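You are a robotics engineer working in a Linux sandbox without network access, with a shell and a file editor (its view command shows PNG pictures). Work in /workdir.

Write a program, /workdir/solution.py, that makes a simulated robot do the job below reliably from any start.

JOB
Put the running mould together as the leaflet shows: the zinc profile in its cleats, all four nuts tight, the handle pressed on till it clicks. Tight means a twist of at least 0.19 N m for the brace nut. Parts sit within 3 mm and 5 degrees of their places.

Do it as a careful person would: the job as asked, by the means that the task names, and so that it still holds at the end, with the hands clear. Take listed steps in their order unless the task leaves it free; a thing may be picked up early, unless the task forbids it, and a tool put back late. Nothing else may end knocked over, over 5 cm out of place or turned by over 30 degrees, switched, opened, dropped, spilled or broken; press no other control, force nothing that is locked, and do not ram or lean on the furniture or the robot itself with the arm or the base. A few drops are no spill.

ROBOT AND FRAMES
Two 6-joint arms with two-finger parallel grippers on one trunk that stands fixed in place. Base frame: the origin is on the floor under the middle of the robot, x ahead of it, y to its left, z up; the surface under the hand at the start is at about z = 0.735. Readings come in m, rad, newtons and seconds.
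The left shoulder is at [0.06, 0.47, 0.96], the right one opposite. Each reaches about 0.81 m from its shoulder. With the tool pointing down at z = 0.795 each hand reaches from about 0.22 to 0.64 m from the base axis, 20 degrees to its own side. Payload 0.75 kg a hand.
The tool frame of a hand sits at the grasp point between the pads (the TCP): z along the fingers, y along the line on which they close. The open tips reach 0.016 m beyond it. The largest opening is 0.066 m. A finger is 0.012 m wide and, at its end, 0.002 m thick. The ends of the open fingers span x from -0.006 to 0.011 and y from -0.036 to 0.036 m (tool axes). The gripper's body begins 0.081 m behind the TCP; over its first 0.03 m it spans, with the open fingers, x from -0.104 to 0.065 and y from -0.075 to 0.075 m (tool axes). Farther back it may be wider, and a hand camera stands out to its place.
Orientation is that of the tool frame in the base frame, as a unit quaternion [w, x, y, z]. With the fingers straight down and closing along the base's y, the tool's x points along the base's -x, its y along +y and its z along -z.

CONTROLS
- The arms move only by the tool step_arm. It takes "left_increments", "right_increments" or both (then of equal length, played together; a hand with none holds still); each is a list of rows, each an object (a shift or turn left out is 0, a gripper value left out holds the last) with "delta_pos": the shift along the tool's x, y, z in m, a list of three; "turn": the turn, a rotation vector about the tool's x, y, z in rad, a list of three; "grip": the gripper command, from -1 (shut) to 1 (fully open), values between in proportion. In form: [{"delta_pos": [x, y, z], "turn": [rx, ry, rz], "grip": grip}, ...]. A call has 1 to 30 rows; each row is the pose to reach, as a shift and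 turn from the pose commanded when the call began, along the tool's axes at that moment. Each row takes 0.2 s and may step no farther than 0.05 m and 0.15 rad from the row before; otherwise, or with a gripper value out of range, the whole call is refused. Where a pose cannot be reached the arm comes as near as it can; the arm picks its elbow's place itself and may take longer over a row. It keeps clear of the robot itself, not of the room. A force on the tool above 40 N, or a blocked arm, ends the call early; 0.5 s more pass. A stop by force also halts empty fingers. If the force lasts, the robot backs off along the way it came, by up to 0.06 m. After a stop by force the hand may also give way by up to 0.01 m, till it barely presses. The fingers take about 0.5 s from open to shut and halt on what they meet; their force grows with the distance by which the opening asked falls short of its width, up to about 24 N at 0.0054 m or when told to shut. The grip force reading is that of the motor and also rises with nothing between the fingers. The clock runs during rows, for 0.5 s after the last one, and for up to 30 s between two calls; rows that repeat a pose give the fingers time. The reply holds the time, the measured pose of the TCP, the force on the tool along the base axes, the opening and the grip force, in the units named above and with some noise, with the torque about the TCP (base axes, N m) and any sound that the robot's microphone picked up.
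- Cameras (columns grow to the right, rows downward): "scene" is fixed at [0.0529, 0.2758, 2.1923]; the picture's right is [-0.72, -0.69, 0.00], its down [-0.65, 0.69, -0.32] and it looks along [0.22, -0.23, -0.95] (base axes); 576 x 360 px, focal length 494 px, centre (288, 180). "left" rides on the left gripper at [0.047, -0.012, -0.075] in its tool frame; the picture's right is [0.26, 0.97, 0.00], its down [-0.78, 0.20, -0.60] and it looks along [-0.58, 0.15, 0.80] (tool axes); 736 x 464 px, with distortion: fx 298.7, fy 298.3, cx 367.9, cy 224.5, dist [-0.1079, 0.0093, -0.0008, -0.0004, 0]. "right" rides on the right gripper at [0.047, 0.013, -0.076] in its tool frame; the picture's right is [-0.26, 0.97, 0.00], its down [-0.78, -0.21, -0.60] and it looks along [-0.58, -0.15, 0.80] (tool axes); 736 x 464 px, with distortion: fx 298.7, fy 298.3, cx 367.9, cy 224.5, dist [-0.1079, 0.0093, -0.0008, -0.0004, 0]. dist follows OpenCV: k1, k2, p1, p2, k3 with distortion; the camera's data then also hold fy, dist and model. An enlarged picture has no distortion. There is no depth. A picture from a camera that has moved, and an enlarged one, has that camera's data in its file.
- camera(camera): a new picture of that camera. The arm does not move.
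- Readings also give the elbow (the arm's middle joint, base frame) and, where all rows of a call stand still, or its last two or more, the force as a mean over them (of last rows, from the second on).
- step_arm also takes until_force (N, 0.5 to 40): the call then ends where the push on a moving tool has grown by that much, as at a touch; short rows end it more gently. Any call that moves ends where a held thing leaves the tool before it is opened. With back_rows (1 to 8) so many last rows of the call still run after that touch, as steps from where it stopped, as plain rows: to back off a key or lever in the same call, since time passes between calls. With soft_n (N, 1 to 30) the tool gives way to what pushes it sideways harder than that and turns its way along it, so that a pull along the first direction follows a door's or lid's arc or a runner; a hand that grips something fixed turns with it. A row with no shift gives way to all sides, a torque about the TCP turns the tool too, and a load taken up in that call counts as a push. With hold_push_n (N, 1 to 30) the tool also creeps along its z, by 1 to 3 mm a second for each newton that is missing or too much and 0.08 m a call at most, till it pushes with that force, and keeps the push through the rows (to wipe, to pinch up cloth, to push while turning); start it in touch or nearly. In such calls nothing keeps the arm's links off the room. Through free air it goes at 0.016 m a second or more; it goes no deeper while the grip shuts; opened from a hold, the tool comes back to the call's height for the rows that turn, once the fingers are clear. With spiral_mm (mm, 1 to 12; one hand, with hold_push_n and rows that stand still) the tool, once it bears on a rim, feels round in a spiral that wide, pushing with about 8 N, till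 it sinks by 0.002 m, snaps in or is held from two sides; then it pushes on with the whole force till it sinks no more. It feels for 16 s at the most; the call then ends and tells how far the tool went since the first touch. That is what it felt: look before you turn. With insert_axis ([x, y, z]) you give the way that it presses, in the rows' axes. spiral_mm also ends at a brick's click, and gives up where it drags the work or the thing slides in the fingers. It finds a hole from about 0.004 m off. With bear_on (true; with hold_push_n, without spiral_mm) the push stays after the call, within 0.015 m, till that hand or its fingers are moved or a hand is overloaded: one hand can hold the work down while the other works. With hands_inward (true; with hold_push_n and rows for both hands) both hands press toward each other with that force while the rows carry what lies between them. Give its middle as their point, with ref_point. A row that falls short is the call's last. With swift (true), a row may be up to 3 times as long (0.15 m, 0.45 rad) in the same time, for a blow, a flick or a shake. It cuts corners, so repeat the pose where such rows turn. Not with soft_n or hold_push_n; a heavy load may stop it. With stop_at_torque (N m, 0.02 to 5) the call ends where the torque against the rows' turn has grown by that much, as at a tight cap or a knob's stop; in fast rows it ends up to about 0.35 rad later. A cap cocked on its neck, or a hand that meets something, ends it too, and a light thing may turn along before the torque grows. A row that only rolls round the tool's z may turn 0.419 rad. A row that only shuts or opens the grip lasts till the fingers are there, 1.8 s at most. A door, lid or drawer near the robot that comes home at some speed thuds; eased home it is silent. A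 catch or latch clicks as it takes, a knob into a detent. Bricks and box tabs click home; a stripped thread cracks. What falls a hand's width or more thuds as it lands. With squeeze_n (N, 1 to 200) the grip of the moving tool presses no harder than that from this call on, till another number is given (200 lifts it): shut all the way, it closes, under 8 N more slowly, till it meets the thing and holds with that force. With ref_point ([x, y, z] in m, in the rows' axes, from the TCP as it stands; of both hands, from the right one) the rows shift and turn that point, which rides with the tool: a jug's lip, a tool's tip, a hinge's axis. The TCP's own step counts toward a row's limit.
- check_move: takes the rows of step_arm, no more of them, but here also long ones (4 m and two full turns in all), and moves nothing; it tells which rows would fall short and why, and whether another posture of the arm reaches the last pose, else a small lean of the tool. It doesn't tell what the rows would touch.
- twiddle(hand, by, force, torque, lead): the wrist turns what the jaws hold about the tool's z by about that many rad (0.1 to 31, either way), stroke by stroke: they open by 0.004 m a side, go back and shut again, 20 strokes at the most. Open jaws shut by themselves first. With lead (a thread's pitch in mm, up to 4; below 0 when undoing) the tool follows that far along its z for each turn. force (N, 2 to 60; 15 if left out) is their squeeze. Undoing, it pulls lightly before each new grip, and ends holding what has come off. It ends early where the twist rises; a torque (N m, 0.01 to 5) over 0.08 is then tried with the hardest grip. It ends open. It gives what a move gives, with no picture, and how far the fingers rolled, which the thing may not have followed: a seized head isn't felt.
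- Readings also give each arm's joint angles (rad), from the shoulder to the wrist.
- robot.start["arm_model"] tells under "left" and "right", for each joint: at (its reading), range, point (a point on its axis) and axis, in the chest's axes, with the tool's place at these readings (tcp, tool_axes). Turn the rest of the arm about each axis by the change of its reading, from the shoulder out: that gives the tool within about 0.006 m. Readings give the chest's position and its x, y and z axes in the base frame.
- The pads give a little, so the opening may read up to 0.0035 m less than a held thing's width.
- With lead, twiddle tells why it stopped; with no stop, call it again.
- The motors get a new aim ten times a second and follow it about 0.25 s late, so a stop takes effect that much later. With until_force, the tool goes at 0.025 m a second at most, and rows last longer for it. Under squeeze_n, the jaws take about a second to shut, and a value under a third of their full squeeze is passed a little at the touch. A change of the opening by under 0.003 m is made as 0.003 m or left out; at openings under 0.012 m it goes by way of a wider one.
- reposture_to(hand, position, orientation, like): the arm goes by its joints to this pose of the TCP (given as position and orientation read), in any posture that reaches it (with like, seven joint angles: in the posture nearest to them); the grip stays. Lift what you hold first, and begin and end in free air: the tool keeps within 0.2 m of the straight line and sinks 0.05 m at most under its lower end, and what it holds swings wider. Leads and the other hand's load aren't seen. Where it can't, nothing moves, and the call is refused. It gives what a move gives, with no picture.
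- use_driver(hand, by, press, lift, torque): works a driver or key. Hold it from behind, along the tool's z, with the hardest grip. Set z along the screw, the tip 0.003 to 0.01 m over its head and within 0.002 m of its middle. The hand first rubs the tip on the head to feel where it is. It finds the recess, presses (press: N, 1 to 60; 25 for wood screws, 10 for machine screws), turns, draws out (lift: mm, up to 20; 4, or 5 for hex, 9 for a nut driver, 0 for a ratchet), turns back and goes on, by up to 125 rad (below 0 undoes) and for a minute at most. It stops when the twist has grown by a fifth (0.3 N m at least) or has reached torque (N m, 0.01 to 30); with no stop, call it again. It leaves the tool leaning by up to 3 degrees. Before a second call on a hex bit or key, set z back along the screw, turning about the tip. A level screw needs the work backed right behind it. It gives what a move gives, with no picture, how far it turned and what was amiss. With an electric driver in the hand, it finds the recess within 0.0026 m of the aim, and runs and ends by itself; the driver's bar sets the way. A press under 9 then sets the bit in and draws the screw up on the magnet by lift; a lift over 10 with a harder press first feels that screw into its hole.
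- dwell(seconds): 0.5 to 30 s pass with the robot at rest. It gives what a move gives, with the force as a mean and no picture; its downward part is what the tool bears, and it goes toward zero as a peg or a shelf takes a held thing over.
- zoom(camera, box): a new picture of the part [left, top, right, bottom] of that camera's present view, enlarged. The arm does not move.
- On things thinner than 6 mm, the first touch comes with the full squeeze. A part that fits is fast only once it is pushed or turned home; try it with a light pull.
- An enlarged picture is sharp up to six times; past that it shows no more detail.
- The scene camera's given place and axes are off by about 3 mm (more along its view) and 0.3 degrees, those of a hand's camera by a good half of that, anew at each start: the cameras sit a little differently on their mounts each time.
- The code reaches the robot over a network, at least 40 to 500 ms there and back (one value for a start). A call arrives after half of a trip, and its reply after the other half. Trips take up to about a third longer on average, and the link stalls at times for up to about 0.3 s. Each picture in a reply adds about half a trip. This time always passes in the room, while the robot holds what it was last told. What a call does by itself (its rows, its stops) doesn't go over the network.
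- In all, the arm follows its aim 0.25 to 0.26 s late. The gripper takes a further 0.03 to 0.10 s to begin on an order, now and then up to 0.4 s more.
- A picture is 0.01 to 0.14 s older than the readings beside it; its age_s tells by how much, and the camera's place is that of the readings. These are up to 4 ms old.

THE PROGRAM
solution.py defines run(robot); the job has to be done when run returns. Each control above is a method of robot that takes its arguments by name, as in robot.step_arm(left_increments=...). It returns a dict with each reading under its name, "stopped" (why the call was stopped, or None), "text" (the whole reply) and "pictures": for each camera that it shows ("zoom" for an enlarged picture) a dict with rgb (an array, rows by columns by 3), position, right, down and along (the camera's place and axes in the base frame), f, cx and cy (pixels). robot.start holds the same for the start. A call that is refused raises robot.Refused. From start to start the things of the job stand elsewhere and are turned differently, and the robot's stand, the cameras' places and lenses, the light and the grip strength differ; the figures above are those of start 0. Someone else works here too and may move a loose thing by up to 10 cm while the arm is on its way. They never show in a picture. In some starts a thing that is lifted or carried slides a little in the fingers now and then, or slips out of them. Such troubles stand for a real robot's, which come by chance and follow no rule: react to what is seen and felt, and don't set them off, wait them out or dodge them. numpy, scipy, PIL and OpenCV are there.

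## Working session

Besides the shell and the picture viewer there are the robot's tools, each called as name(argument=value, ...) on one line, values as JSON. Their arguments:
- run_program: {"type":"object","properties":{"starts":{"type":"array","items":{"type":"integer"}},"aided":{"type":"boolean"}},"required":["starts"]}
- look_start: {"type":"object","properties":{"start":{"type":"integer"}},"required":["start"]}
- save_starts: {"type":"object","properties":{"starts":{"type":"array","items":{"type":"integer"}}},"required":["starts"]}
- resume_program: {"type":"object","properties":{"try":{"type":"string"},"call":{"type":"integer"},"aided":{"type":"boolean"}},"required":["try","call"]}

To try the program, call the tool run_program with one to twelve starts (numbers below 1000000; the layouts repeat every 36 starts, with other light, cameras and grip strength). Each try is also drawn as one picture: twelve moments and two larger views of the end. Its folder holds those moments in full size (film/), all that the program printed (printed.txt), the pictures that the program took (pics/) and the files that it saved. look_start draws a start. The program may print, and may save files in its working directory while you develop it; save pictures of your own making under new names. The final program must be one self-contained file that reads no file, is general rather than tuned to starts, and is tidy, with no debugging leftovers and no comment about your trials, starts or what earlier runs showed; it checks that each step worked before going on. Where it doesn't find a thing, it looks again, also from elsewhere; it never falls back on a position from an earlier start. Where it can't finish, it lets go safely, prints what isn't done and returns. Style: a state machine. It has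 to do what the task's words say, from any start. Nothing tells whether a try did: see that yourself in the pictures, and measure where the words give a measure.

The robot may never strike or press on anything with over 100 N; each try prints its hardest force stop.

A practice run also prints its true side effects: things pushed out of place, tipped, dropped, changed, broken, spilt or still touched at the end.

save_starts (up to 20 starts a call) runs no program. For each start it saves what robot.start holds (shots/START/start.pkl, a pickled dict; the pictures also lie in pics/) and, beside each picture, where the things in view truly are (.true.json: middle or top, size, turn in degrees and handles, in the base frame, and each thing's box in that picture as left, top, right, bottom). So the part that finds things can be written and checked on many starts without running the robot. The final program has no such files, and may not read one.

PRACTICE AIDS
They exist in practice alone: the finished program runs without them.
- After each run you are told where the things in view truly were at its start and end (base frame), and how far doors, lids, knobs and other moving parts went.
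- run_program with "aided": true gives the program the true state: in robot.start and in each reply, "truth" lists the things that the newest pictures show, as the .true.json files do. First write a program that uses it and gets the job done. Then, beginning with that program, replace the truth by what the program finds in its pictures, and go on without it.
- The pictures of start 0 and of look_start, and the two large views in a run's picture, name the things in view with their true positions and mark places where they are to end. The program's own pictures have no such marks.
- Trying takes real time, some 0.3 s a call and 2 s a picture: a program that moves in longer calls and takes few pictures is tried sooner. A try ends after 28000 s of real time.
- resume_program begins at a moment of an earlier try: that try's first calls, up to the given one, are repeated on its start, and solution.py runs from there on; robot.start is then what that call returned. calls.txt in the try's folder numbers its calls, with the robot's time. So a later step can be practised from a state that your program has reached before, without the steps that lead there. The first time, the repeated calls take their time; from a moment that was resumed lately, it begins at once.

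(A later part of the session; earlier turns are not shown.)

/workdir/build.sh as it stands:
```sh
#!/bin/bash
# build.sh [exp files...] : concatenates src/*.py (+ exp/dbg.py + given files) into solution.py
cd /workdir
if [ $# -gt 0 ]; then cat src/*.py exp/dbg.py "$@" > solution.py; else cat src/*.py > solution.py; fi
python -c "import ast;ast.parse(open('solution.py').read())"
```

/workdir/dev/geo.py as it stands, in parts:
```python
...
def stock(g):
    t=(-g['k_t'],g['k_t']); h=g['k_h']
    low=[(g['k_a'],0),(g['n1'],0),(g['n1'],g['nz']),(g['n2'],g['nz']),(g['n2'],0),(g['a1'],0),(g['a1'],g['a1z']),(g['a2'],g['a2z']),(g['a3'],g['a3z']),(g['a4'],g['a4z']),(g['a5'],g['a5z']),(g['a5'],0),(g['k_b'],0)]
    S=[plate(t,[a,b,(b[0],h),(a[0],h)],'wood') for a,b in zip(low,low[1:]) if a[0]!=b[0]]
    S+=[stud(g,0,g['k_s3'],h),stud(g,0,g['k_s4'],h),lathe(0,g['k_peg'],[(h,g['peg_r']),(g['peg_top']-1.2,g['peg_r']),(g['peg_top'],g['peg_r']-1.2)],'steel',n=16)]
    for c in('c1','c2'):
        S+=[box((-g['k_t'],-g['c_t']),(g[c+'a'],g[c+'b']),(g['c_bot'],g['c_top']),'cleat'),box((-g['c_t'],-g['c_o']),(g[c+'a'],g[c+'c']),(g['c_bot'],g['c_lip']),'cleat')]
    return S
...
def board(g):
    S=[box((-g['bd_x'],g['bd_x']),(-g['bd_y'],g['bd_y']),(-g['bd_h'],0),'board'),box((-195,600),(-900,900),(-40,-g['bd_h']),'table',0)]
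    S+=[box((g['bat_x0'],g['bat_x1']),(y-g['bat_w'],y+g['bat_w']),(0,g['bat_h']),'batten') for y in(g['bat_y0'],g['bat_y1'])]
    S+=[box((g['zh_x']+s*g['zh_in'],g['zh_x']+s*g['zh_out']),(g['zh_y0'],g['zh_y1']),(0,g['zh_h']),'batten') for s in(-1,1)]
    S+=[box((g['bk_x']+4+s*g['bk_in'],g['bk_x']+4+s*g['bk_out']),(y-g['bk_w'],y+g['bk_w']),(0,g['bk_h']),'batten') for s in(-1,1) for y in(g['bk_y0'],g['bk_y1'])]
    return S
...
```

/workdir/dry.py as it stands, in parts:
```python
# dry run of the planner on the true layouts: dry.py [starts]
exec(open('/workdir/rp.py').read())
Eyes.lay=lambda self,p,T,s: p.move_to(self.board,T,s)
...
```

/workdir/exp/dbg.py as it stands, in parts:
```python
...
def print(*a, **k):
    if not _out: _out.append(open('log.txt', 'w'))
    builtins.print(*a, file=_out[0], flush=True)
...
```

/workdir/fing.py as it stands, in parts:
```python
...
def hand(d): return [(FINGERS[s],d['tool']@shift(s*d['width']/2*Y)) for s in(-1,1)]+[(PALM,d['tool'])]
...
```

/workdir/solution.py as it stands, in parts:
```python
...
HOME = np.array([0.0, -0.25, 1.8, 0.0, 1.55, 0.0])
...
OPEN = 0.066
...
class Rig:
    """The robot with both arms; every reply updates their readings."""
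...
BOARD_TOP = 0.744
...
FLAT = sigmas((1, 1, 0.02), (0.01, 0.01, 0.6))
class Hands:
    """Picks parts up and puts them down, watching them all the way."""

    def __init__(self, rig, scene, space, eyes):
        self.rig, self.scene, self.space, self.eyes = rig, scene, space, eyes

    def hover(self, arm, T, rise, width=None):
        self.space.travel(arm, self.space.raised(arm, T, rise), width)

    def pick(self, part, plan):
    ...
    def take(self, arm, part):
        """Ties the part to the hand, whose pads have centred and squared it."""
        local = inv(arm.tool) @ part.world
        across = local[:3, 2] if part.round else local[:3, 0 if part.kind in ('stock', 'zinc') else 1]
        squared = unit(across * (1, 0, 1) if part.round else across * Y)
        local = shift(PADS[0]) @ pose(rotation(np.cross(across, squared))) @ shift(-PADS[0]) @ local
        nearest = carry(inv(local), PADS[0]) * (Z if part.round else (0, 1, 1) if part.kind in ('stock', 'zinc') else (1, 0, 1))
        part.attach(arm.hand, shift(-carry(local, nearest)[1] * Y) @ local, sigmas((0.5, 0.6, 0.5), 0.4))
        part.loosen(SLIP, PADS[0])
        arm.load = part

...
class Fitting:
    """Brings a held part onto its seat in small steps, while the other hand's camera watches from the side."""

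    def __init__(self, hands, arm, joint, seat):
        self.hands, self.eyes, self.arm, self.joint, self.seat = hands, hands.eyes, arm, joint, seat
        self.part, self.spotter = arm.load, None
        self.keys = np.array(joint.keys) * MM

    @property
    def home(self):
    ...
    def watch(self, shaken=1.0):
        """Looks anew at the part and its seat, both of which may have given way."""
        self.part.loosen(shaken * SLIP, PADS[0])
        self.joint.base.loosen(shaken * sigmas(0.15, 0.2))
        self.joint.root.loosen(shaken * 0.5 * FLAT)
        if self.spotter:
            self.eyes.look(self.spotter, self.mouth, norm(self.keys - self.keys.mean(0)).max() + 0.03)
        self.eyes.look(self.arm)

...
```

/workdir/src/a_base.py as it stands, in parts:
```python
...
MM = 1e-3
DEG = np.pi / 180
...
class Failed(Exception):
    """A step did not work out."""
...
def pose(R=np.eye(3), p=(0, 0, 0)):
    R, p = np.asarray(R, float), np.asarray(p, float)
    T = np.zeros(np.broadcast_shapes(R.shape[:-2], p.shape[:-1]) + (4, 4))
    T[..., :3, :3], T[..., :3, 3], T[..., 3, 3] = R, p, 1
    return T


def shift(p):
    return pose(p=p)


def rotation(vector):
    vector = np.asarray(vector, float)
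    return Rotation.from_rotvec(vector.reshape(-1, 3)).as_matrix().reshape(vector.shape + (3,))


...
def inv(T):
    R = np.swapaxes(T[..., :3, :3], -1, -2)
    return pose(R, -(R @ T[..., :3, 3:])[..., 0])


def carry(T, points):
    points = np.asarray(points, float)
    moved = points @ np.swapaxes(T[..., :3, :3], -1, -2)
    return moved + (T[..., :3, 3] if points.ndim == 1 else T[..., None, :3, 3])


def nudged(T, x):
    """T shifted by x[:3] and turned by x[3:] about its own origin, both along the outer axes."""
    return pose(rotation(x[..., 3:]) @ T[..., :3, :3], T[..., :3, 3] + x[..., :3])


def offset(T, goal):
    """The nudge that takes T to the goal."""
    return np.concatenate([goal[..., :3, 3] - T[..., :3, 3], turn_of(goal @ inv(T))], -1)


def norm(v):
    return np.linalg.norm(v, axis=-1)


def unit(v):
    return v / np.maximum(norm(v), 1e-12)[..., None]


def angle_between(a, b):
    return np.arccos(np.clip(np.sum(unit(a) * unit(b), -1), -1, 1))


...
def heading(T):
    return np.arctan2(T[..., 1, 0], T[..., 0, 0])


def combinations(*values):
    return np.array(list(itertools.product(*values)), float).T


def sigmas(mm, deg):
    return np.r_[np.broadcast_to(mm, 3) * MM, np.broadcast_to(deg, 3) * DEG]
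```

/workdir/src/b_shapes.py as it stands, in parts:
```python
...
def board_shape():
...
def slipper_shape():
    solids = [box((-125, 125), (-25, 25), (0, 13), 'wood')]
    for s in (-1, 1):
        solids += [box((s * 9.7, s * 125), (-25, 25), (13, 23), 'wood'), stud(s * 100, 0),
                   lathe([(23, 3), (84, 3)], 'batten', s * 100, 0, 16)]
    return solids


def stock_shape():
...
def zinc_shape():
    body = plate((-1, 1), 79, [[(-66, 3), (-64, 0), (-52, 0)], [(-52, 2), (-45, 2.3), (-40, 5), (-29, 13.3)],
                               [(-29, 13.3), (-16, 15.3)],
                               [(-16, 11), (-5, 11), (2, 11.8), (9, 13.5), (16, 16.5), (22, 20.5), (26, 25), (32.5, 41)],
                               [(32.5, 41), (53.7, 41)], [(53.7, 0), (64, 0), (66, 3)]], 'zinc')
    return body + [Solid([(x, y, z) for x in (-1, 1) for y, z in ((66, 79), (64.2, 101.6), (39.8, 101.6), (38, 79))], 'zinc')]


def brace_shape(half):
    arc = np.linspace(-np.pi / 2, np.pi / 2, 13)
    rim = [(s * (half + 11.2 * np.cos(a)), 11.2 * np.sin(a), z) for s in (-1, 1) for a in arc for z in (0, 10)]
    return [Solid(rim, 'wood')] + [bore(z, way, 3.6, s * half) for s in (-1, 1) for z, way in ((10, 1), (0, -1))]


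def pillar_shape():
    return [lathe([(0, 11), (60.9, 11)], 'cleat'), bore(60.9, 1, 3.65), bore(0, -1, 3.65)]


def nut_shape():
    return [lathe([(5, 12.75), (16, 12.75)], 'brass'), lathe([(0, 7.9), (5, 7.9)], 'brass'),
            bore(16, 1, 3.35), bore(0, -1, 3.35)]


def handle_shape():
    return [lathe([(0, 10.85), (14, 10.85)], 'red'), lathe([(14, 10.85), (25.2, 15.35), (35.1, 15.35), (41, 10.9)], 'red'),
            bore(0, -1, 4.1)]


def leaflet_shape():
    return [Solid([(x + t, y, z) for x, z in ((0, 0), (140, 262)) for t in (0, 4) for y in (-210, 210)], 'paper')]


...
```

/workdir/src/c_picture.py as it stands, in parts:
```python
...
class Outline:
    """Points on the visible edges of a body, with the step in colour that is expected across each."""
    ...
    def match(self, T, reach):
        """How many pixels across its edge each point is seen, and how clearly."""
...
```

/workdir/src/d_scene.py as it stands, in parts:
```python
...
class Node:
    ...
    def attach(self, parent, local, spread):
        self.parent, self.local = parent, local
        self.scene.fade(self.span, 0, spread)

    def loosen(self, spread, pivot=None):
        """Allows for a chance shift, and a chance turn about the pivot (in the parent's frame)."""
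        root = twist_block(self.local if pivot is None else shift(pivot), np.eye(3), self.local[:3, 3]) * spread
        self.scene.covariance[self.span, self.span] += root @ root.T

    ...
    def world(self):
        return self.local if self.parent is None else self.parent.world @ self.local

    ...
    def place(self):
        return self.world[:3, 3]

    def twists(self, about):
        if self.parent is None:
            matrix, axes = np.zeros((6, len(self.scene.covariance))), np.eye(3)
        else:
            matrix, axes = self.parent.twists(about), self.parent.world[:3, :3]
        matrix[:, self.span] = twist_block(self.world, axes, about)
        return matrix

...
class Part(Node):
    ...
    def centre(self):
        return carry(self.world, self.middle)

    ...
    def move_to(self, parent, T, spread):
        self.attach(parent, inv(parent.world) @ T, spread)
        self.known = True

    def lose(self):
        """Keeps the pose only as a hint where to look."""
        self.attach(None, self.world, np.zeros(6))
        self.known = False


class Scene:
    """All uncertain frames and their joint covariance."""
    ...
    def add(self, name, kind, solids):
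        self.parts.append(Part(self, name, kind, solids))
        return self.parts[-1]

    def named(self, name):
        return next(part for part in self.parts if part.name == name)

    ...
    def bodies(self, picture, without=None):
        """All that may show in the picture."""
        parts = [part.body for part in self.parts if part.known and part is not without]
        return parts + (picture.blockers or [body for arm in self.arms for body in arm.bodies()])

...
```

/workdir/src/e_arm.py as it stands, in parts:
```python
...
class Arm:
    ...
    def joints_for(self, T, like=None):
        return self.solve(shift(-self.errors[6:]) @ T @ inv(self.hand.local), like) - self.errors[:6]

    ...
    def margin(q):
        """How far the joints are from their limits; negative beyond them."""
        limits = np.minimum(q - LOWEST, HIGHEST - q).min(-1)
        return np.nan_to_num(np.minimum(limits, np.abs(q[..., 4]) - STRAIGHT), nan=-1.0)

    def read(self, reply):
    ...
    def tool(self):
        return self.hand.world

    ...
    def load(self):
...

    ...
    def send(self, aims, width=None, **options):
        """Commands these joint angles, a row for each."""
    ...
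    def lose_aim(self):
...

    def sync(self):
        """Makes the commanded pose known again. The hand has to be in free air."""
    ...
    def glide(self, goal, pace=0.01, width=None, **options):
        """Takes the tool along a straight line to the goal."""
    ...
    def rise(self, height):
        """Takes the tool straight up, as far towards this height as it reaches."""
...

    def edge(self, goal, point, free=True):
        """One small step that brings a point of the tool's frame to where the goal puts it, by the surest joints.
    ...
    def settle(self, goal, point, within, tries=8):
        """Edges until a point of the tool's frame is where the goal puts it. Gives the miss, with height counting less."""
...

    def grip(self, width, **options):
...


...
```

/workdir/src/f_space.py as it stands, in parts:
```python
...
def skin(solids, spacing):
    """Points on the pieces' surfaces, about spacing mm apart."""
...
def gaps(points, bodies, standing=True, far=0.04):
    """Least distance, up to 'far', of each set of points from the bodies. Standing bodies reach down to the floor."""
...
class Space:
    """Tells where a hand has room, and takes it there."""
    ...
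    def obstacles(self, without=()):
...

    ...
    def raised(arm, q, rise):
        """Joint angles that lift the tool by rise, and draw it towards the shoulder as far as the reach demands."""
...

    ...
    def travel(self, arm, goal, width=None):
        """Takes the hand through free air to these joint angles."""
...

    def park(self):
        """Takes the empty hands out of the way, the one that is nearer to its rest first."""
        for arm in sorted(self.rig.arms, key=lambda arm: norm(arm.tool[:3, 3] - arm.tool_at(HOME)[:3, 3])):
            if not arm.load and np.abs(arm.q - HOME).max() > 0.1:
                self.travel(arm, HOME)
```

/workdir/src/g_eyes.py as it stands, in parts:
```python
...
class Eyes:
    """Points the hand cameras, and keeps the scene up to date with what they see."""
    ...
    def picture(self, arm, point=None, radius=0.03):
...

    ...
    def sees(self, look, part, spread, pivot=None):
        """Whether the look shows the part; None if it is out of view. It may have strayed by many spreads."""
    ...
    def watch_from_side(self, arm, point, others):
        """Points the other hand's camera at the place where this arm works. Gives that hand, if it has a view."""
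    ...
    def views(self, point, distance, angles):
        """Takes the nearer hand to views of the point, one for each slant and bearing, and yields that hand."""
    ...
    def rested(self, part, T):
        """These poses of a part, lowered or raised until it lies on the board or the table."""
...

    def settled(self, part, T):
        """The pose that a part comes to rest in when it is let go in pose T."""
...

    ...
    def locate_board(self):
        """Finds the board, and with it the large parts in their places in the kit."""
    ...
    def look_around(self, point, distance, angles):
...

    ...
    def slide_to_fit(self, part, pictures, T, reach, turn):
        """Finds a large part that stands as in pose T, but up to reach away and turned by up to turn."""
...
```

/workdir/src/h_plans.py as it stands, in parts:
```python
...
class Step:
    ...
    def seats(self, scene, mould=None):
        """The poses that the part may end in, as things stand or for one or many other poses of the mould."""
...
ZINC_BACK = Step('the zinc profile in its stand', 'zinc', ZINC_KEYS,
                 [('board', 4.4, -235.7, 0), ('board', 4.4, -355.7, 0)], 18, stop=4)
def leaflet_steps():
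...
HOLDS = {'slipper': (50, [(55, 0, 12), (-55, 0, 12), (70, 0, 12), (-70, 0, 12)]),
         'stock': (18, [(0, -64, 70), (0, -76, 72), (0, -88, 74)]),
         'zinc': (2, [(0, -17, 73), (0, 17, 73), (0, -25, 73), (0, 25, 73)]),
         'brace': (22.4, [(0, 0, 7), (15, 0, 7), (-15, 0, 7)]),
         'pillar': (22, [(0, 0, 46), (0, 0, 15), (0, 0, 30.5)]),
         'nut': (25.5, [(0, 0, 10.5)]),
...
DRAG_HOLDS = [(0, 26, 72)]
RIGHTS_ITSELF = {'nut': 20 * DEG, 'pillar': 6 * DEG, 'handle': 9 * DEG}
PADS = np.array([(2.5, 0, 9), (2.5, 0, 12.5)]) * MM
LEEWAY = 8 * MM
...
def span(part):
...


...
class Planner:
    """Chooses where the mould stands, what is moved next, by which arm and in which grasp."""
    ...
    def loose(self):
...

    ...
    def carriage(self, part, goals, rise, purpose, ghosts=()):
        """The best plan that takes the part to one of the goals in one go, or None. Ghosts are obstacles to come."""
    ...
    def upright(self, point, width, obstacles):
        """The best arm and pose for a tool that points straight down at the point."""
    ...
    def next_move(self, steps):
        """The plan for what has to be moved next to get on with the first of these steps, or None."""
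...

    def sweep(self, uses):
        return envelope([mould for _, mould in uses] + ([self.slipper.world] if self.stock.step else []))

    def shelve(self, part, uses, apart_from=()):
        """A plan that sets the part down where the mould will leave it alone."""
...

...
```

```bash
cd /workdir && export OMP_NUM_THREADS=1 OPENBLAS_NUM_THREADS=1 && (nohup python dry.py 1 2 3 4 6 7 8 9 10 12 13 14 15 16 17 18 > d1.txt 2>&1 &) ; (nohup python dry.py 19 20 21 22 23 24 25 26 27 28 29 30 31 32 34 35 > d2.txt 2>&1 &) ; sleep 3
cat > src/i_hands.py <<'E'


# ---------------------------------------------------------------- picking and placing

SLIP = sigmas((1, 0.1, 1), (0.15, 1.5, 0.15))  # what a part may do between the pads
TIPS = np.array([2.75, 0, 16]) * MM


class Hands:
    """Picks parts up and puts them down, watching them all the way."""

    def __init__(self, rig, scene, space, eyes):
        self.rig, self.scene, self.space, self.eyes = rig, scene, space, eyes
        self.board, self.slipper, self.stock = (scene.named(name) for name in ('board', 'slipper', 'stock'))

    def hover(self, arm, T, rise, width=None):
        q = arm.joints_for(T)
        if arm.margin(q) < -0.1:
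            raise Failed('out of the %s hand\'s reach' % arm.side)
        self.space.travel(arm, self.space.raised(arm, q, rise), width)

    def above(self, arm, T, height):
        """Takes the tool to a height above pose T, or as high as it reaches."""
        goals = shift(np.outer(np.linspace(height, 0, 10), Z)) @ T
        arm.glide(goals[np.argmax(arm.margin(arm.joints_for(goals, arm.q)) > -0.05)])

    def check_lying(self, arm, part):
        """Looks at a part that lies below the hand. It is lost if neither picture shows it there."""
        part.loosen(FLAT)
        for point in (None, part.centre):
            if self.eyes.sees(self.eyes.look(arm, point, part.radius + 0.015), part, FLAT):
                return
        part.lose()
        raise Failed('the %s is not where it was' % part.name)

    def check_held(self, arm, look, shaken=1.0):
        """Whether the look shows the held part, wherever it has slipped to."""
        return self.eyes.sees(look, arm.load, max(shaken, 1) * SLIP, PADS[0])

    def close_on(self, plan, root):
        """Shuts the fingers on a part in the planned grasp. The root is the part itself, or what it stands on."""
        arm, part, grasp = plan.arm, plan.part, plan.grasp
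        self.hover(arm, part.world @ grasp, 0.06, min(span(part) + 2 * LEEWAY + 4 * MM, OPEN))
        expected = part.world
        self.check_lying(arm, root)
        self.above(arm, part.world @ grasp, 0.027)
        self.check_lying(arm, root)
        strayed = offset(expected, part.world)
        if norm(strayed[:3]) > 6 * MM or norm(strayed[3:]) > 10 * DEG:
            raise Failed('the %s has moved' % part.name)
        arm.glide(shift(3 * MM * Z) @ part.world @ grasp)
        arm.settle(part.world @ grasp, PADS[0], 0.8 * MM, 5)
        arm.grip(0)
        if not max(span(part) - 4.5 * MM, 0.5 * MM) < arm.width < span(part) + 2 * MM:
            root.loosen(4 * FLAT)
            raise Failed('the fingers did not get hold of the %s' % part.name)

    def pick(self, plan):
        arm, part = plan.arm, plan.part
        self.close_on(plan, part)
        self.take(arm, part)
        arm.rise(0.045)
        part.loosen(2 * SLIP, PADS[0])
        self.check_held(arm, self.eyes.look(arm))

    @staticmethod
    def take(arm, part):
        """Ties the part to the hand, whose pads have centred and squared it."""
        local, normal = inv(arm.tool) @ part.world, Z if part.round else X if part.kind in ('stock', 'zinc') else Y
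        across = local[:3, :3] @ normal
        squared = unit(across * (X + Z if part.round else Y))
        local = shift(PADS[0]) @ pose(rotation(np.cross(across, squared))) @ shift(-PADS[0]) @ local
        nearest = carry(inv(local), PADS[0]) * (Z if part.round else 1 - normal)
        part.attach(arm.hand, shift(-carry(local, nearest)[1] * Y) @ local, sigmas((0.5, 0.6, 0.5), 0.4))
        part.loosen(SLIP, PADS[0])
        arm.load_width = arm.width

    @staticmethod
    def let_go(arm, rise=0.06):
        arm.grip(min(arm.width + 13 * MM, OPEN))
        arm.rise(rise)

    def set_down(self, plan):
        arm, part = plan.arm, plan.part

        def tool_for(height):
            return shift(height * Z) @ self.eyes.rested(part, plan.goal) @ inv(part.local)

        self.hover(arm, tool_for(0), 0.06)
        part.loosen(2 * SLIP, PADS[0])
        self.check_held(arm, self.eyes.look(arm))
        self.above(arm, tool_for(0), 0.02)
        arm.glide(tool_for(6 * MM))
        part.loosen(SLIP, PADS[0])
        self.check_held(arm, self.eyes.look(arm))
        arm.settle(tool_for(3 * MM), PADS[0], 1.5 * MM, 3)
        arm.glide(tool_for(-1.5 * MM))
        part.move_to(self.board, self.eyes.settled(part, part.world), sigmas((2.5, 2.5, 0.2), (0.2, 0.2, 1.5)))
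        part.ferried += 1
        self.let_go(arm, 0.045)
        self.check_lying(arm, part)

    def slide(self, plan):
        """Slides the mould along the board by its stock."""
        arm, slipper = plan.arm, self.slipper
        goal = plan.goal[:3, 3]
        self.close_on(plan, slipper)
        hold, attitude_ = inv(arm.tool) @ slipper.world, arm.tool[:3, :3]
        for _ in range(20):
            rest = (goal - self.stock.place) * (1, 1, 0)
            if norm(rest) < 4 * MM:
                return self.let_go(arm)
            leg = rest * min(1, 0.03 / norm(rest))
            arm.glide(pose(attitude_, (self.stock.world @ plan.grasp)[:3, 3] + leg), until_force=20)
            slipper.move_to(self.board, self.eyes.settled(slipper, arm.tool @ hold), 2.5 * FLAT)
            if not self.eyes.sees(self.eyes.look(arm), slipper, FLAT) or not arm.synced:
                break
            hold = inv(arm.tool) @ slipper.world
        raise Failed('the mould does not slide to its place')

    def press(self, arm, T, forces):
        """Presses with the shut fingertips, with one force after the other till something clicks. Gives whether it did.

        T is the pose of the tool, as a function, at which they just touch.
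        """
        self.above(arm, T(), 0.012)
        self.eyes.look(arm)
        arm.glide(shift(4 * MM * Z) @ T())
        arm.settle(shift(2.5 * MM * Z) @ T(), TIPS, 0.8 * MM, 5)
        clicked = False
        for force in forces:
            clicked = clicked or 'click' in arm.send([arm.aim] * 15, hold_push_n=force)['text']
        arm.lose_aim()
        arm.rise(0.07)
        return clicked


class Fitting:
    """Brings a held part onto its seat in small steps, while the other hand's camera watches from the side."""

    def __init__(self, hands, plan, step):
        self.hands, self.eyes, self.step = hands, hands.eyes, step
        self.arm, self.part, self.index, self.spotter = plan.arm, plan.part, plan.index, None
        self.base = hands.scene.named(step.bases[0])

    @property
    def home(self):
        return self.step.seats(self.hands.scene)[self.index]

    @property
    def mouth(self):
        return carry(self.home, self.step.keys.mean(0)) + self.step.lead * Z

    @property
    def point(self):
        return carry(self.part.local, self.step.keys.mean(0))

    def misses(self):
        """Where the part's keys are, from where they are to end."""
        return carry(self.part.world, self.step.keys) - carry(self.home, self.step.keys)

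    def height(self):
        return self.misses()[:, 2].max()

    def tool_for(self, height, aside=(0, 0)):
        return self.home @ shift((*aside, height)) @ inv(self.part.local)

    def shake_mould(self, shaken):
        self.hands.slipper.loosen(shaken * 0.5 * FLAT)
        if self.hands.stock.step:
            self.hands.stock.loosen(min(shaken, 1) * sigmas(0.15, 0.2))

    def watch(self, shaken=1.0):
        """Looks anew at the part and its seat, both of which may have given way."""
        self.part.loosen(shaken * SLIP, PADS[0])
        self.shake_mould(shaken)
        if self.spotter:
            self.eyes.look(self.spotter, self.mouth, norm(self.step.keys - self.step.keys.mean(0)).max() + 0.03)
        look = self.eyes.look(self.arm)
        self.hands.check_held(self.arm, look)
        return look

    def approach(self):
        """Brings the part over its seat, and makes sure that the mould is where it is thought to be."""
        self.hands.hover(self.arm, self.tool_for(self.step.lead), 0.03)
        self.shake_mould(2)
        self.part.loosen(2 * SLIP, PADS[0])
        working = [self.arm.joints_for(self.tool_for(height), self.arm.q) for height in (0, self.step.lead)]
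        self.spotter = self.eyes.watch_from_side(self.arm, self.mouth, np.nan_to_num(working))
        slipper = self.hands.slipper
        if self.eyes.sees(self.watch(), slipper, FLAT) is False and not (
                self.spotter and self.eyes.sees(self.eyes.look(self.spotter), slipper, FLAT)):
            slipper.lose()
            raise Failed('the slipper is not where it was')

    def line_up(self):
        lead, bias = self.step.lead, np.array([self.step.bias, 0])
        self.arm.glide(self.tool_for(lead + 8 * MM, bias))
        self.watch(0.3)
        for _ in range(3):
            self.arm.settle(self.tool_for(lead + 3.5 * MM, bias), self.point, 0.5 * MM, 6)
            self.watch(0.1)
            if norm(self.misses()[:, :2] - self.home[:2, :2] @ bias).max() < 0.8 * MM:
                break

    def enter(self):
        """Steps down until the keys are in. Where they rest on a rim, it feels around."""
        lead, bias, stuck = self.step.lead, np.array([self.step.bias, 0]), 0
        for _ in range(16):
            before = self.height()
            aside = bias if before > lead - 1.2 * MM else -0.5 * bias
            aside = aside + 0.45 * MM * np.sqrt(max(stuck - 1, 0)) * np.array([np.cos(2.4 * stuck), np.sin(2.4 * stuck)])
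            goal = self.tool_for(self.misses()[:, 2].mean() - 2.2 * MM, aside)
            self.arm.edge(goal, self.point, before > lead + 3 * MM)
            self.watch(0.5)
            if self.height() < lead - self.step.bite:
                return True
            stuck += before - self.height() < 0.6 * MM and before < lead + 1.5 * MM
            if stuck > 7 or np.ptp(self.misses()[:, 2]) > 5 * MM:
                break
        return False

    def lower(self):
        for _ in range(8):
            if self.height() < self.step.stop + 1.8 * MM:
                return True
            self.arm.glide(self.tool_for(max(self.height() - 0.025, self.step.stop - 1.5 * MM)))
            self.watch()
        return False

    def insert(self):
        for _ in range(4):
            self.line_up()
            if self.enter():
                self.lower()
                return
        raise Failed('the %s does not go in' % self.part.name)

    def release(self):
        self.part.move_to(self.base, self.part.world, sigmas(0.5, 0.5))
        self.hands.let_go(self.arm)

    def rest(self):
        """Looks for the part on its seat. Gives how high above it the part is, or None if it is not there."""
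        part, step = self.part, self.step
        radius = part.radius + 0.02
        middle = carry(self.home, part.middle)
        self.shake_mould(2)
        part.known = False
        looks = [self.eyes.look(arm, middle, radius)[0] for arm in (self.spotter, self.arm) if arm]
        best = (SEEN, None)
        for height in np.unique([0, step.stop, step.lead - step.bite]):
            part.move_to(self.base, shift(height * Z) @ self.home, sigmas((0.7, 0.7, 3), 1))
            shares = [self.hands.scene.fit(picture, part) for picture in looks]
            best = max(best, (np.mean([s for s in shares if s is not None] or [0]), part.world), key=lambda entry: entry[0])
            if best[0] > 0.8:
                break
        if best[1] is not None:
            part.move_to(self.base, best[1], sigmas(0.3, 0.3))
        if best[1] is None or norm(self.misses()[:, :2]).max() > 3 * MM:
            part.lose()
            return None
        return self.height()


class Tightening:
    """Runs a nut down its stud with strokes of the last joint, and feels when it is tight."""

    STROKE = 2.6
    GRIP = np.array([0, 0, 9]) * MM
    FIRM, TIGHT, ENOUGH = 0.09, 0.27, 0.2  # N m beyond the twist of a free nut

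    def __init__(self, fitting, arm):
        self.fitting, self.hands, self.eyes = fitting, fitting.hands, fitting.eyes
        self.nut, self.arm, self.spotter = fitting.part, arm, None
        self.twists, self.firm_for = [], 0

    def grip_pose(self):
        """The pose of the upright tool on the nut, rolled as it is now."""
        T = self.arm.tool
        T = nudged(T, np.r_[0, 0, 0, np.cross(T[:3, 2], -Z)])
        return shift(carry(self.nut.world, HOLDS['nut'][1][0] * np.array(MM)) - carry(T, self.GRIP)) @ T

    def roll(self, angle, **options):
        """Turns the last joint to an angle, counted the way that tightens."""
        arm = self.arm
        angles = np.linspace(arm.aim[5], arm.sign * angle, int(abs(arm.sign * angle - arm.aim[5]) / 0.4) + 2)[1:]
        for part in np.array_split(angles, len(angles) // 8 + 1):
            aims = [np.r_[arm.aim[:5], q] for q in [*part, part[-1], part[-1]]]
            if arm.send(aims, **options)['stopped']:
                break

    def start(self, T):
        arm = self.arm
        q = np.r_[arm.joints_for(T)[:5], -arm.sign * self.STROKE]
        self.hands.space.travel(arm, self.hands.space.raised(arm, q, 0.035), 0.04)
        rolled = [np.r_[q[:5], angle] for angle in np.linspace(-2.6, 2.6, 7)]
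        self.spotter = self.eyes.watch_from_side(arm, self.nut.centre, rolled)

    def observe(self):
        self.nut.loosen(sigmas((0.2, 0.2, 1), 0.3))
        self.hands.slipper.loosen(2 * FLAT, carry(inv(self.hands.board.world), self.nut.place))
        looks = [self.eyes.look(self.arm)]
        if self.spotter:
            looks.append(self.eyes.look(self.spotter, self.nut.centre, 0.04))
        if not any(self.eyes.sees(look, self.hands.slipper, FLAT) or look[1][self.nut] for look in looks):
            raise Failed('the nut is not to be seen')

    def stroke(self):
        """One stroke. Gives True once the nut is tight."""
        arm = self.arm
        self.observe()
        if arm.tool[2, 3] - self.grip_pose()[2, 3] > 6 * MM:
            self.hands.above(arm, self.grip_pose(), 0.015)
            arm.glide(shift(3 * MM * Z) @ self.grip_pose())
        arm.settle(self.grip_pose(), self.GRIP, 0.6 * MM, 6)
        arm.grip(0)
        if abs(arm.width - span(self.nut)) > 4 * MM:
            raise Failed('the fingers did not get hold of the nut')
        if self.fitting.height() > 1.8 * MM and not self.twists:
            self.roll(self.STROKE, stop_at_torque=0.17)
        elif self.snug():
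            return True
        arm.grip(0.04)
        if not arm.synced:
            self.twists.append(0.04)
            arm.rise(0.03)
            arm.sync()
        self.roll(-self.STROKE)
        return False

    def snug(self):
        """Turns on in small steps to the end of the stroke. Gives True once the nut is tight."""
        arm = self.arm
        while arm.sign * arm.aim[5] < self.STROKE:
            free = np.median([0.04] * 3 + [twist for twist in self.twists if twist < 0.11])
            recent = np.array(([free] * 3 + self.twists)[-3:]) - free
            if np.median(recent) > (self.TIGHT if self.firm_for < 0.8 else self.ENOUGH):
                return True
            if self.firm_for > 1.6:
                raise Failed('the nut does not get tight')
            step = 0.06 if recent[-1] > self.FIRM else 0.2
            self.firm_for += step * (recent[-1] > self.FIRM)
            self.roll(arm.sign * arm.aim[5] + step)
            self.twists.append(arm.moment[2])
        return False
E
cat > src/j_job.py <<'E'


# ---------------------------------------------------------------- the job

def kit_scene():
    scene = Scene()
    for name, kind, shape, count in (
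            ('board', 'board', board_shape(), 1), ('leaflet', 'leaflet', leaflet_shape(), 1),
            ('slipper', 'slipper', slipper_shape(), 1), ('stock', 'stock', stock_shape(), 1),
            ('zinc', 'zinc', zinc_shape(), 1), ('long brace', 'brace', brace_shape(93.5), 1),
            ('short brace', 'brace', brace_shape(70.7), 1), ('pillar', 'pillar', pillar_shape(), 2),
            ('nut', 'nut', nut_shape(), 4), ('handle', 'handle', handle_shape(), 1)):
        for _ in range(count):
            scene.add(name, kind, shape)
    return scene


class Job:
    """The state machine. Each state is a method that gives the next one; a failure leads to 'recover'."""

    SETBACKS = 14
    STROKES = 22

    def __init__(self, robot):
        self.scene = kit_scene()
        self.rig = Rig(robot, self.scene)
        self.space = Space(self.rig, self.scene)
        self.eyes = Eyes(self.rig, self.scene, self.space)
        self.planner = Planner(self.rig, self.scene, self.space, self.eyes)
        self.hands = Hands(self.rig, self.scene, self.space, self.eyes)
        self.steps, self.done = leaflet_steps(), []
        self.plan = self.fitting = None
        self.setbacks, self.failures, self.searches = 0, 0, 0

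    def run(self, state=None):
        state = state or self.survey
        while state:
            try:
                state = state()
            except (Failed, self.rig.robot.Refused) as trouble:
                print('Setback in %s: %s' % (state.__name__, trouble))
                self.setbacks += 1
                self.failures += 1
                if self.setbacks < self.SETBACKS:
                    state = self.recover
                else:
                    state = self.give_up if self.setbacks < self.SETBACKS + 3 else self.report

    # ------------------------------------------------------------ finding the parts

    def survey(self):
        eyes, leaflet = self.eyes, self.scene.named('leaflet')
        eyes.locate_board()
        pictures = eyes.survey()
        eyes.slide_to_fit(leaflet, pictures, eyes.board.world @ shift((0.26, 0, -9 * MM)), 0.12, 15 * DEG)
        for part in self.planner.loose():
            if not any((self.scene.fit(picture, part) or 0) >= SEEN for picture in pictures):
                part.lose()
        unseen = eyes.search(pictures)
        for _ in range(6):
            if eyes.missing() and len(unseen):
                crowded = np.argmax([np.sum(norm(unseen - point) < 0.04) for point in unseen[::10]])
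                point = unseen[::10][crowded]
                unseen = unseen[norm(unseen - point) > 0.08]
                eyes.search(eyes.look_around(point, 0.25, ((10, 40), (35, -30))))
        return self.choose

    def search(self):
        """Looks for what is missing: first around where it was last, then everywhere, from new sides each time."""
        eyes = self.eyes
        self.searches += 1
        for part in eyes.missing():
            if not part.known and part.local[2, 3] > 0:
                point = np.r_[part.centre[:2], BOARD_TOP]
                eyes.search(eyes.look_around(point, 0.33, ((15, 25), (35, -35), (35, 70))))
        if eyes.missing():
            eyes.search(eyes.survey(40 * (-1) ** self.searches * self.searches ** 0.5))
        return self.choose

    # ------------------------------------------------------------ moving the parts

    def choose(self):
        if not self.steps:
            return self.inspect
        missing, step = self.eyes.missing(), self.steps[0]
        needed = not self.planner.slipper.known or all(part.name != step.part for part in self.planner.loose())
        if missing and self.searches < (3 if needed else 1):
            return self.search
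        if needed:
            print('Not found: the %s' % missing[0].name)
            return self.give_up
        if self.failures >= 3:
            self.planner.barred.append((step, self.planner.slipper.place))
            self.failures = 0
        held = next((arm.load for arm in self.rig.arms if arm.load), None)
        self.plan = self.planner.onward(held, self.steps) if held else self.planner.next_move(self.steps)
        if not self.plan:
            print('There is no way to get on with %s' % step.name)
            return self.give_up
        if held:
            return self.fit if self.plan.purpose == 'fit' else self.set_down
        return self.slide if self.plan.purpose == 'slide' else self.pick

    def pick(self):
        plan = self.plan
        self.space.park(but=plan.arm)
        self.hands.pick(plan)
        self.plan = (self.planner.fitting(plan.part, self.steps[0]) if plan.purpose == 'fit' else
                     self.planner.carriage(plan.part, plan.goal[None], 0.025, 'ferry'))
        if not self.plan:
            raise Failed('the %s sits badly in the fingers' % plan.part.name)
        return self.fit if plan.purpose == 'fit' else self.set_down

    def set_down(self):
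        self.space.park()
        if self.plan.purpose == 'back':
            fitting = Fitting(self.hands, self.plan, ZINC_BACK)
            fitting.approach()
            fitting.insert()
            fitting.release()
            fitting.rest()
        else:
            self.hands.set_down(self.plan)
        return self.choose

    def slide(self):
        self.space.park(but=self.plan.arm)
        self.hands.slide(self.plan)
        return self.choose

    def fit(self):
        self.space.park()
        fitting = Fitting(self.hands, self.plan, self.steps[0])
        fitting.approach()
        self.fitting = fitting
        fitting.insert()
        fitting.release()
        return self.check

    # ------------------------------------------------------------ making sure, and making fast

    def check(self):
        """Makes sure that the part has come to rest on its seat."""
        fitting, step = self.fitting, self.steps[0]
        height = fitting.rest()
        if height is None:
            self.fitting = None
            raise Failed('the %s is not on its seat' % step.part)
        fitting.part.step = step
        if step.part == 'nut':
            return self.tighten
        return self.press if step.part == 'handle' or height > 2 * MM else self.tick

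    def tighten(self):
        nut = self.fitting.part
        arm, T = self.planner.upright(nut.centre + 0.0115 * Z, 0.04, [])
        self.space.park(but=arm)
        tightening = Tightening(self.fitting, arm)
        tightening.start(T)
        if not any(tightening.stroke() for _ in range(self.STROKES)):
            raise Failed('the nut does not run down')
        self.hands.let_go(arm, 0.03)
        tightening.observe()
        if self.fitting.height() > 2 * MM:
            raise Failed('the nut is stuck above the brace')
        return self.tick

    def press(self):
        fitting, part = self.fitting, self.fitting.part
        point = np.array(PRESS_POINTS[part.kind]) * MM
        arm, T = self.planner.upright(carry(part.world, point) + TIPS[2] * Z, 0, self.space.obstacles([part]))

        def touching():
            return pose(T[:3, :3], carry(part.world, point) - T[:3, :3] @ TIPS)

        self.space.park(but=arm)
        self.hands.hover(arm, touching(), 0.035, 0)
        fitting.arm, fitting.spotter = arm, self.eyes.watch_from_side(arm, fitting.mouth, [arm.joints_for(T)])
        self.eyes.look(arm)
        clicked = self.hands.press(arm, touching, (15, 22, 30) if part.kind == 'handle' else (8,))
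        arm.grip(OPEN)
        height = fitting.rest()
        if height is None or height > 2 * MM or (part.kind == 'handle' and not clicked and height > 1 * MM):
            raise Failed('the %s is not pressed home' % part.name)
        return self.tick

    def tick(self):
        print('Done: %s' % self.steps[0].name)
        self.done.append(self.fitting)
        self.steps, self.fitting = self.steps[1:], None
        self.failures = self.searches = 0
        return self.choose

    def inspect(self):
        """A last look at the whole mould from several sides."""
        slipper = self.planner.slipper
        slipper.loosen(2 * FLAT)
        for fitting in self.done:
            fitting.part.loosen(sigmas(0.7, 0.5))
        point = carry(slipper.world, np.array([0, -60, 60]) * MM)
        looks = [self.eyes.look(arm) for arm in self.eyes.views(point, 0.25, ((50, 15), (35, -40), (35, 60)))]
        for fitting in self.done:
            seen = any((shares[fitting.part] or 0) >= SEEN for _, shares in looks)
            if not seen or norm(fitting.misses()).max() > 3 * MM:
                print('Not confirmed in the last look: %s' % fitting.step.name)
        self.space.park()
        return self.report

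    # ------------------------------------------------------------ when something has gone wrong

    def free_hands(self):
        """Lets go of all that is not being carried, and lifts the hands that are down among the parts."""
        for arm in self.rig.arms:
            if not arm.load and arm.width < OPEN - 13 * MM:
                arm.grip(arm.width + 13 * MM)
            if arm.tool[2, 3] < BOARD_TOP + 0.16:
                arm.rise(0.05)

    def recover(self):
        fitting = self.fitting
        if fitting and fitting.part.held and fitting.height() < fitting.step.lead - fitting.step.bite:
            fitting.release()
        self.free_hands()
        if fitting and not fitting.part.held:
            return self.check
        self.fitting = None
        return self.choose

    def give_up(self):
        """Sets down what is still in the hands, and takes them out of the way."""
        self.free_hands()
        for arm in self.rig.arms:
            if arm.load:
                self.plan = self.planner.put_away(arm.load, self.steps)
                if self.plan:
                    self.set_down()
        self.space.park()
        return self.report

    def report(self):
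        for step in self.steps:
            print('Not done: %s' % step.name)
        if not self.steps:
            print('The running mould is together.')


def run(robot):
    Job(robot).run()
E
python - <<'E'
def sub(f, a, b, n=1):
    f='/workdir/'+f; s=open(f).read(); assert a in s, (f,a); open(f,'w').write(s.replace(a,b,n))
sub('src/f_space.py','def park(self):','def park(self, but=None):')
sub('src/f_space.py','if not arm.load and np.abs(arm.q - HOME)','if arm is not but and not arm.load and np.abs(arm.q - HOME)')
sub('src/h_plans.py','RIGHTS_ITSELF =','''PRESS_POINTS = {'stock': (0, -20, 84), 'zinc': (0, 20, 79), 'brace': (0, 0, 10), 'pillar': (7, 0, 61),
                'handle': (0, 0, 41)}
RIGHTS_ITSELF =''')
sub('src/h_plans.py','''    def sweep(self, uses):''','''    def onward(self, part, steps):
        """A plan for a part that is in the hand already: to its seat if it can go there, or else out of the hand."""
        barred = any(step is steps[0] and norm(place - self.slipper.place) < 0.01 for step, place in self.barred)
        plan = self.fitting(part, steps[0]) if part.name == steps[0].part and not barred else None
        return plan or self.put_away(part, steps)

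    def put_away(self, part, steps):
        if part.kind == 'zinc':
            plan = self.fitting(part, ZINC_BACK)
            return plan and plan._replace(purpose='back')
        if part is self.slipper:
            x, y = combinations(np.arange(-0.05, 0.02, 0.02), np.arange(-0.1, 0.16, 0.02))
            goals = self.board.world @ shift(np.c_[x, y, 0 * x])
            clear = gaps(carry(goals, skin(part.solids, 15)), self.space.obstacles([self.board])) > 8 * MM
            return self.carriage(part, goals[clear], 0.025, 'ferry')
        return self.shelve(part, [(step, self.slipper.world) for step in steps])

    def sweep(self, uses):''')
E
cat d1.txt d2.txt
```

```text
(no output)
```

```bash
cd /workdir && cat > exp/dbg.py <<'E'

# ======================= development hooks
import pickle, time, os, sys, copy, builtins, traceback
np.set_printoptions(precision=1, suppress=True, linewidth=190)
_out = []
def print(*a, **k):
    if not _out: _out.append(open('log.txt', 'w'))
    builtins.print(*a, file=_out[0], flush=True)
    if a and isinstance(a[0], str) and a[0].startswith(('Setback', 'Not ', 'There is', 'The running', 'CRASH')) and not (a[0].startswith('Not done') and ND): builtins.print(*a)
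    if a and isinstance(a[0], str) and a[0].startswith('Not done'): ND.append(1)
ND = []
class Tap:
    def __init__(s, robot):
        s.robot, s.start, s.Refused, s.n, s.truth, s.places = robot, robot.start, robot.Refused, 0, [], []
        s.note(robot.start, True)
    def note(s, o, first=False):
        s.t = o.get('time', getattr(s, 't', 0))
        if 'left_position' in o: s.tools = np.array([o['left_position'], o['right_position']])
        if o.get('truth') and o.get('pictures'):
            s.truth = o['truth']
            for t in s.truth:
                c = np.array(t['centre'])
                if not any(n == t['name'] and norm(c - p) < .008 for n, p in s.places):
                    s.places.append((t['name'], c))
                    if not first and norm(s.tools - c).min() > .12: print('   [%d] NEWPLACE' % s.n, t['name'], c * 1000, t['yaw'], t['tilt'])
    def __getattr__(s, name):
        def f(**kw):
            try: o = getattr(s.robot, name)(**kw)
            except s.Refused as e:
                print('   [%d] REFUSED %s: %s' % (s.n, name, e)); raise
            s.n += 1; s.note(o)
            if o.get('stopped'): print('   [%d] STOPPED %s: %s' % (s.n, name, o['stopped']))
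            extra = [l for l in o.get('text', '').split('\n') if 'sound' in l or 'heard' in l]
            if extra: print('   [%d] SOUND' % s.n, extra)
            return o
        return f
def overlay(pic, scene, name, only=None):
    im = (255 * (pic.rgb[:, :, ::-1] / 255.) ** .75).astype(np.uint8).copy()
    for part in scene.parts:
        if part.known and (only is None or part in only):
            o = Outline(pic, part.body, scene.bodies(pic, part), 500)
            if len(o):
                f, c = o.match(part.world, 3)
                for (u, v), ok in zip(o.place(part.world)[0], (np.abs(f) < 1.3) & (c > .5)):
                    im[int(round(v)), int(round(u))] = (0, 255, 0) if ok else (255, 0, 255)
    im = im[::-1, ::-1].copy()
    if name: cv2.imwrite(name, im, [cv2.IMWRITE_JPEG_QUALITY, 90])
    return im
_absorb = Scene.absorb
DRAW = True
def absorb(self, picture, *a, **k):
    r = _absorb(self, picture, *a, **k); n = picture.arm.rig.robot.n
    print('      pic %d %s f%d' % (n, picture.arm.side[0], picture.focal[0]), ' '.join('%s:%.2f' % (p.name.replace(' ', '')[:4], s) for p, s in r.items() if s is not None))
    if DRAW: overlay(picture, self, 'o%04d.jpg' % n)
    return r
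Scene.absorb = absorb
def make(robot):
    scene = kit_scene(); rig = Rig(robot, scene); space = Space(rig, scene)
    return scene, rig, space, Eyes(rig, scene, space)
def checkpoint(job, state):
    rig = job.rig; robot = rig.robot; rig.robot = None
    class P(pickle.Pickler):
        def persistent_id(s, o):
            if isinstance(o, type) and globals().get(o.__name__) is o and o.__module__ == Scene.__module__: return o.__name__
    for arm in rig.arms: arm.view.blurred = {}
    P(open('cp%d_%s.pkl' % (robot.n, state), 'wb')).dump(job); rig.robot = robot
def restore(robot, path):
    class U(pickle.Unpickler):
        def persistent_load(s, name): return globals()[name]
    job = U(open(path, 'rb')).load(); job.rig.robot = robot
    fresh = {s.name: s for s in leaflet_steps()}
    for s in job.steps: s.__dict__.update(fresh[s.name].__dict__)
    return job
E
cat > exp/job.py <<'E'

def wrap_state(name):
    f = getattr(Job, name)
    def g(self):
        robot = self.rig.robot
        print('== %s call %d t %.0f cpu %.0f' % (name, robot.n, robot.t, time.process_time()))
        if name in ('choose', 'fit', 'tighten', 'press', 'search', 'set_down', 'recover', 'inspect'): checkpoint(self, name)
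        try: r = f(self)
        except Failed:
            print('   at', robot.n, ' < '.join('%s:%d' % (x.name, x.lineno) for x in traceback.extract_tb(sys.exc_info()[2])[:0:-1])); raise
        p = self.plan
        if name in ('choose', 'pick') and p and r.__name__ in ('pick', 'slide', 'fit', 'set_down'):
            print('   PLAN %s %s by %s cost %.1f from' % (p.purpose, p.part.name, p.arm.side, p.cost), p.part.place / MM, 'tilt %.0f' % (angle_between(p.part.world[:3, 2], Z) / DEG), 'to', p.goal[:3, 3] / MM,
                  'slants %.0f %.0f' % tuple(angle_between((T @ p.grasp)[:3, 2], -Z) / DEG for T in (p.part.world, p.goal)), 'w %.1f' % (p.arm.width / MM))
        if name in ('survey', 'search'):
            for part in self.scene.parts: print('   ', part.name, part.known and part.centre / MM, 'tilt %.0f' % (angle_between(part.world[:3, 2], Z) / DEG))
        return r
    g.__name__ = name; setattr(Job, name, g)
for name in 'survey search choose pick set_down slide fit check tighten press tick inspect recover give_up'.split(): wrap_state(name)
def wrap(cls, name, after):
    f = getattr(cls, name)
    def g(self, *a, **k):
        r = f(self, *a, **k); after(self, r, sys._getframe(1).f_code.co_name); return r
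    setattr(cls, name, g)
wrap(Fitting, 'watch', lambda s, r, by: print('   %-8s' % by, s.arm.rig.robot.n, s.misses().ravel() / MM, 'turn', offset(s.home, s.part.world)[3:] / DEG, 'q3 %.2f' % s.arm.q[2], 'f', s.arm.force))
wrap(Fitting, 'rest', lambda s, r, by: print('   rest', r is not None, s.misses().ravel() / MM, 'turn', offset(s.home, s.part.world)[3:] / DEG))
wrap(Tightening, 'observe', lambda s, r, by: print('   nut', s.arm.rig.robot.n, s.fitting.misses().ravel() / MM, 'slipper', s.hands.slipper.place / MM, '%.1f' % (heading(s.hands.slipper.world) / DEG)))
wrap(Tightening, 'snug', lambda s, r, by: print('   snug', r, 'firm %.2f' % s.firm_for, 'w %.1f' % (s.arm.width / MM), ' '.join('%.0f' % (100 * t) for t in s.twists[-32:])))
wrap(Hands, 'press', lambda s, r, by: print('   pressed, click', r))
RESUME = None
def run(robot):
    robot = Tap(robot)
    try:
        if RESUME:
            path = '/workdir/runs/%s.pkl' % RESUME; n, state = os.path.basename(path)[2:-4].split('_', 1)
            job = restore(robot, path); robot.n = int(n); job.run(getattr(job, state))
        else: Job(robot).run()
    except Exception:
        print('CRASH', traceback.format_exc()[-700:])
    print('END call %d t %.0f cpu %.0f' % (robot.n, robot.t, time.process_time()))
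E
./build.sh exp/job.py; df -h /workdir | tail -1; du -sh runs; sleep 240; cat d1.txt d2.txt
```

```text
/dev/vda        252G  3.0G   79G   4% /
1.1G	runs
1 [0.4, -0.04] 22s [sli:l0.9>330,90] sto:r0.3 zin:r0.2 pil:l0.1 pil:l0.0 lon:l0.0 sho:l0.1 nut:l0.2/0.1 nut:l0.6/0.0 nut:r0.2/0.1 nut:r0.1/0.0 han:r2.9/0.0
2 [0.4, 0.11] 35s [han:l2.6>459,283] [nut:l0.3>560,540] [nut:l0.5>560,460] [sli:l0.8>330,120] sto:r0.6 zin:r0.4 pil:l0.0 pil:l0.0 lon:l0.0 sho:l0.0 nut:l0.1/0.0 nut:l0.1/0.0 nut:l0.2/0.0 nut:r0.6/0.0 han:l0.0/0.0
3 [0.45, 0.11] 27s [nut:l2.3>490,280] [sli:l0.9>380,15] sto:r0.1 zin:r0.1 [SLIDE sto:l0.0>225] pil:l0.0 pil:l0.1 lon:l0.0 sho:l0.0 nut:l0.1/0.0 nut:l1.1/0.0 nut:l1.6/0.0 nut:r1.5/0.0 [han:r2.7>292,-43] han:l0.2/0.0
4 [0.4, 0.01] 25s [sli:l0.8>330,80] sto:r0.2 zin:r0.2 pil:l0.1 pil:l0.0 lon:l0.0 sho:l0.1 nut:l0.2/0.1 nut:l0.1/0.0 nut:r0.2/0.0 nut:r0.3/0.0 han:r2.4/0.0
19 [0.4, 0.01] 25s [sli:l0.8>330,95] sto:r0.3 zin:r0.2 pil:l0.1 pil:r0.8 lon:l0.0 sho:l0.0 nut:l0.2/0.0 nut:l0.2/0.0 nut:r0.2/0.1 nut:r0.3/0.0 han:r2.4/0.0
20 [0.4, 0.11] 31s [han:r4.6>241,-63] [nut:l0.9>560,380] [sli:l0.8>330,90] sto:r0.3 zin:r0.2 pil:l0.1 pil:l0.1 lon:l0.0 sho:l0.1 nut:l0.2/0.1 nut:l0.1/0.0 nut:r0.2/0.1 nut:l1.1/0.0 han:l0.3/0.0
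21 [0.5, 0.01] 28s [nut:l0.7>380,400] [nut:r2.7>340,-140] [sli:l1.4>430,20] sto:r0.4 zin:r0.2 [SLIDE sto:l0.3>200] pil:l0.2 pil:l0.0 lon:l0.2 sho:l0.0 nut:l0.3/0.1 nut:l1.4/0.0 nut:l2.3/0.0 nut:r1.6/0.5 han:r4.4/0.0
22 [0.5, -0.04] 26s [pil:l0.3>560,390] [nut:l1.3>500,370] [nut:l0.9>440,370] [sli:l3.2>430,0] sto:r0.2 zin:r0.2 [SLIDE sto:l0.5>135] pil:l0.7 pil:l0.0 lon:l0.5 sho:l0.6 nut:l0.7/1.0 nut:l0.1/0.0 nut:r1.5/0.7 nut:r1.2/1.3 han:r2.8/0.0
23 [0.4, 0.11] 32s [han:l2.8>343,260] [sli:l0.8>330,90] sto:r0.3 zin:r0.2 pil:l0.1 pil:l0.0 lon:l0.0 sho:l0.1 nut:l0.2/0.1 nut:l0.2/0.0 nut:r0.2/0.1 nut:r0.7/0.0 han:l0.0/0.0
```

run_program(starts=[0], aided=true)

```text
start 0: the program ran to its end; ended at 2100 s after 1337 calls; force stops 0; side effects: none; picture: runs/025_start0/film.png
truly, at the start (base frame, m): stock middle [0.486, -0.36, 0.797], turned -90.0 degrees; zinc profile middle [0.406, -0.335, 0.795], turned -90.0 degrees; pillar middle [0.566, 0.154, 0.774], turned 8.0 degrees; long brace middle [0.495, 0.26, 0.757], turned -89.0 degrees; pillar middle [0.286, 0.266, 0.774], turned -19.0 degrees; short brace middle [0.435, 0.26, 0.757], turned -92.0 degrees; brace nut middle [0.335, 0.403, 0.752], turned 45.0 degrees; brace nut middle [0.435, 0.391, 0.752], turned -119.0 degrees; brace nut middle [0.491, -0.201, 0.752], turned -119.0 degrees; brace nut middle [0.231, -0.48, 0.752], turned 125.0 degrees; red handle middle [0.358, -0.35, 0.758], turned 2.0 degrees; slipper middle [0.395, 0.03, 0.797], turned -90.0 degrees; running mould work board middle [0.4, -0.04, 0.749], turned -90.0 degrees; leaflet middle [0.742, -0.078, 0.868], turned -93.0 degrees
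truly, at the end (base frame, m): stock middle [0.313, 0.002, 0.797], turned -110.0 degrees; zinc profile middle [0.296, -0.024, 0.8], turned -110.0 degrees; pillar middle [0.248, 0.101, 0.799], turned 61.0 degrees; long brace middle [0.267, 0.009, 0.834], turned 102.0 degrees; pillar middle [0.434, 0.032, 0.799], turned 77.0 degrees; short brace middle [0.37, 0.002, 0.834], turned 25.0 degrees; brace nut middle [0.434, 0.031, 0.847], turned -65.0 degrees; brace nut middle [0.247, 0.102, 0.847], turned -116.0 degrees; brace nut middle [0.306, -0.028, 0.847], turned 167.0 degrees; brace nut middle [0.286, -0.082, 0.847], turned 98.0 degrees; red handle middle [0.343, 0.071, 0.85], turned 122.0 degrees
Setback in pick: the nut is not where it was
Setback in press: the handle is not pressed home
Setback in press: the handle is not pressed home
Setback in press: the handle is not pressed home
The running mould is together.
```

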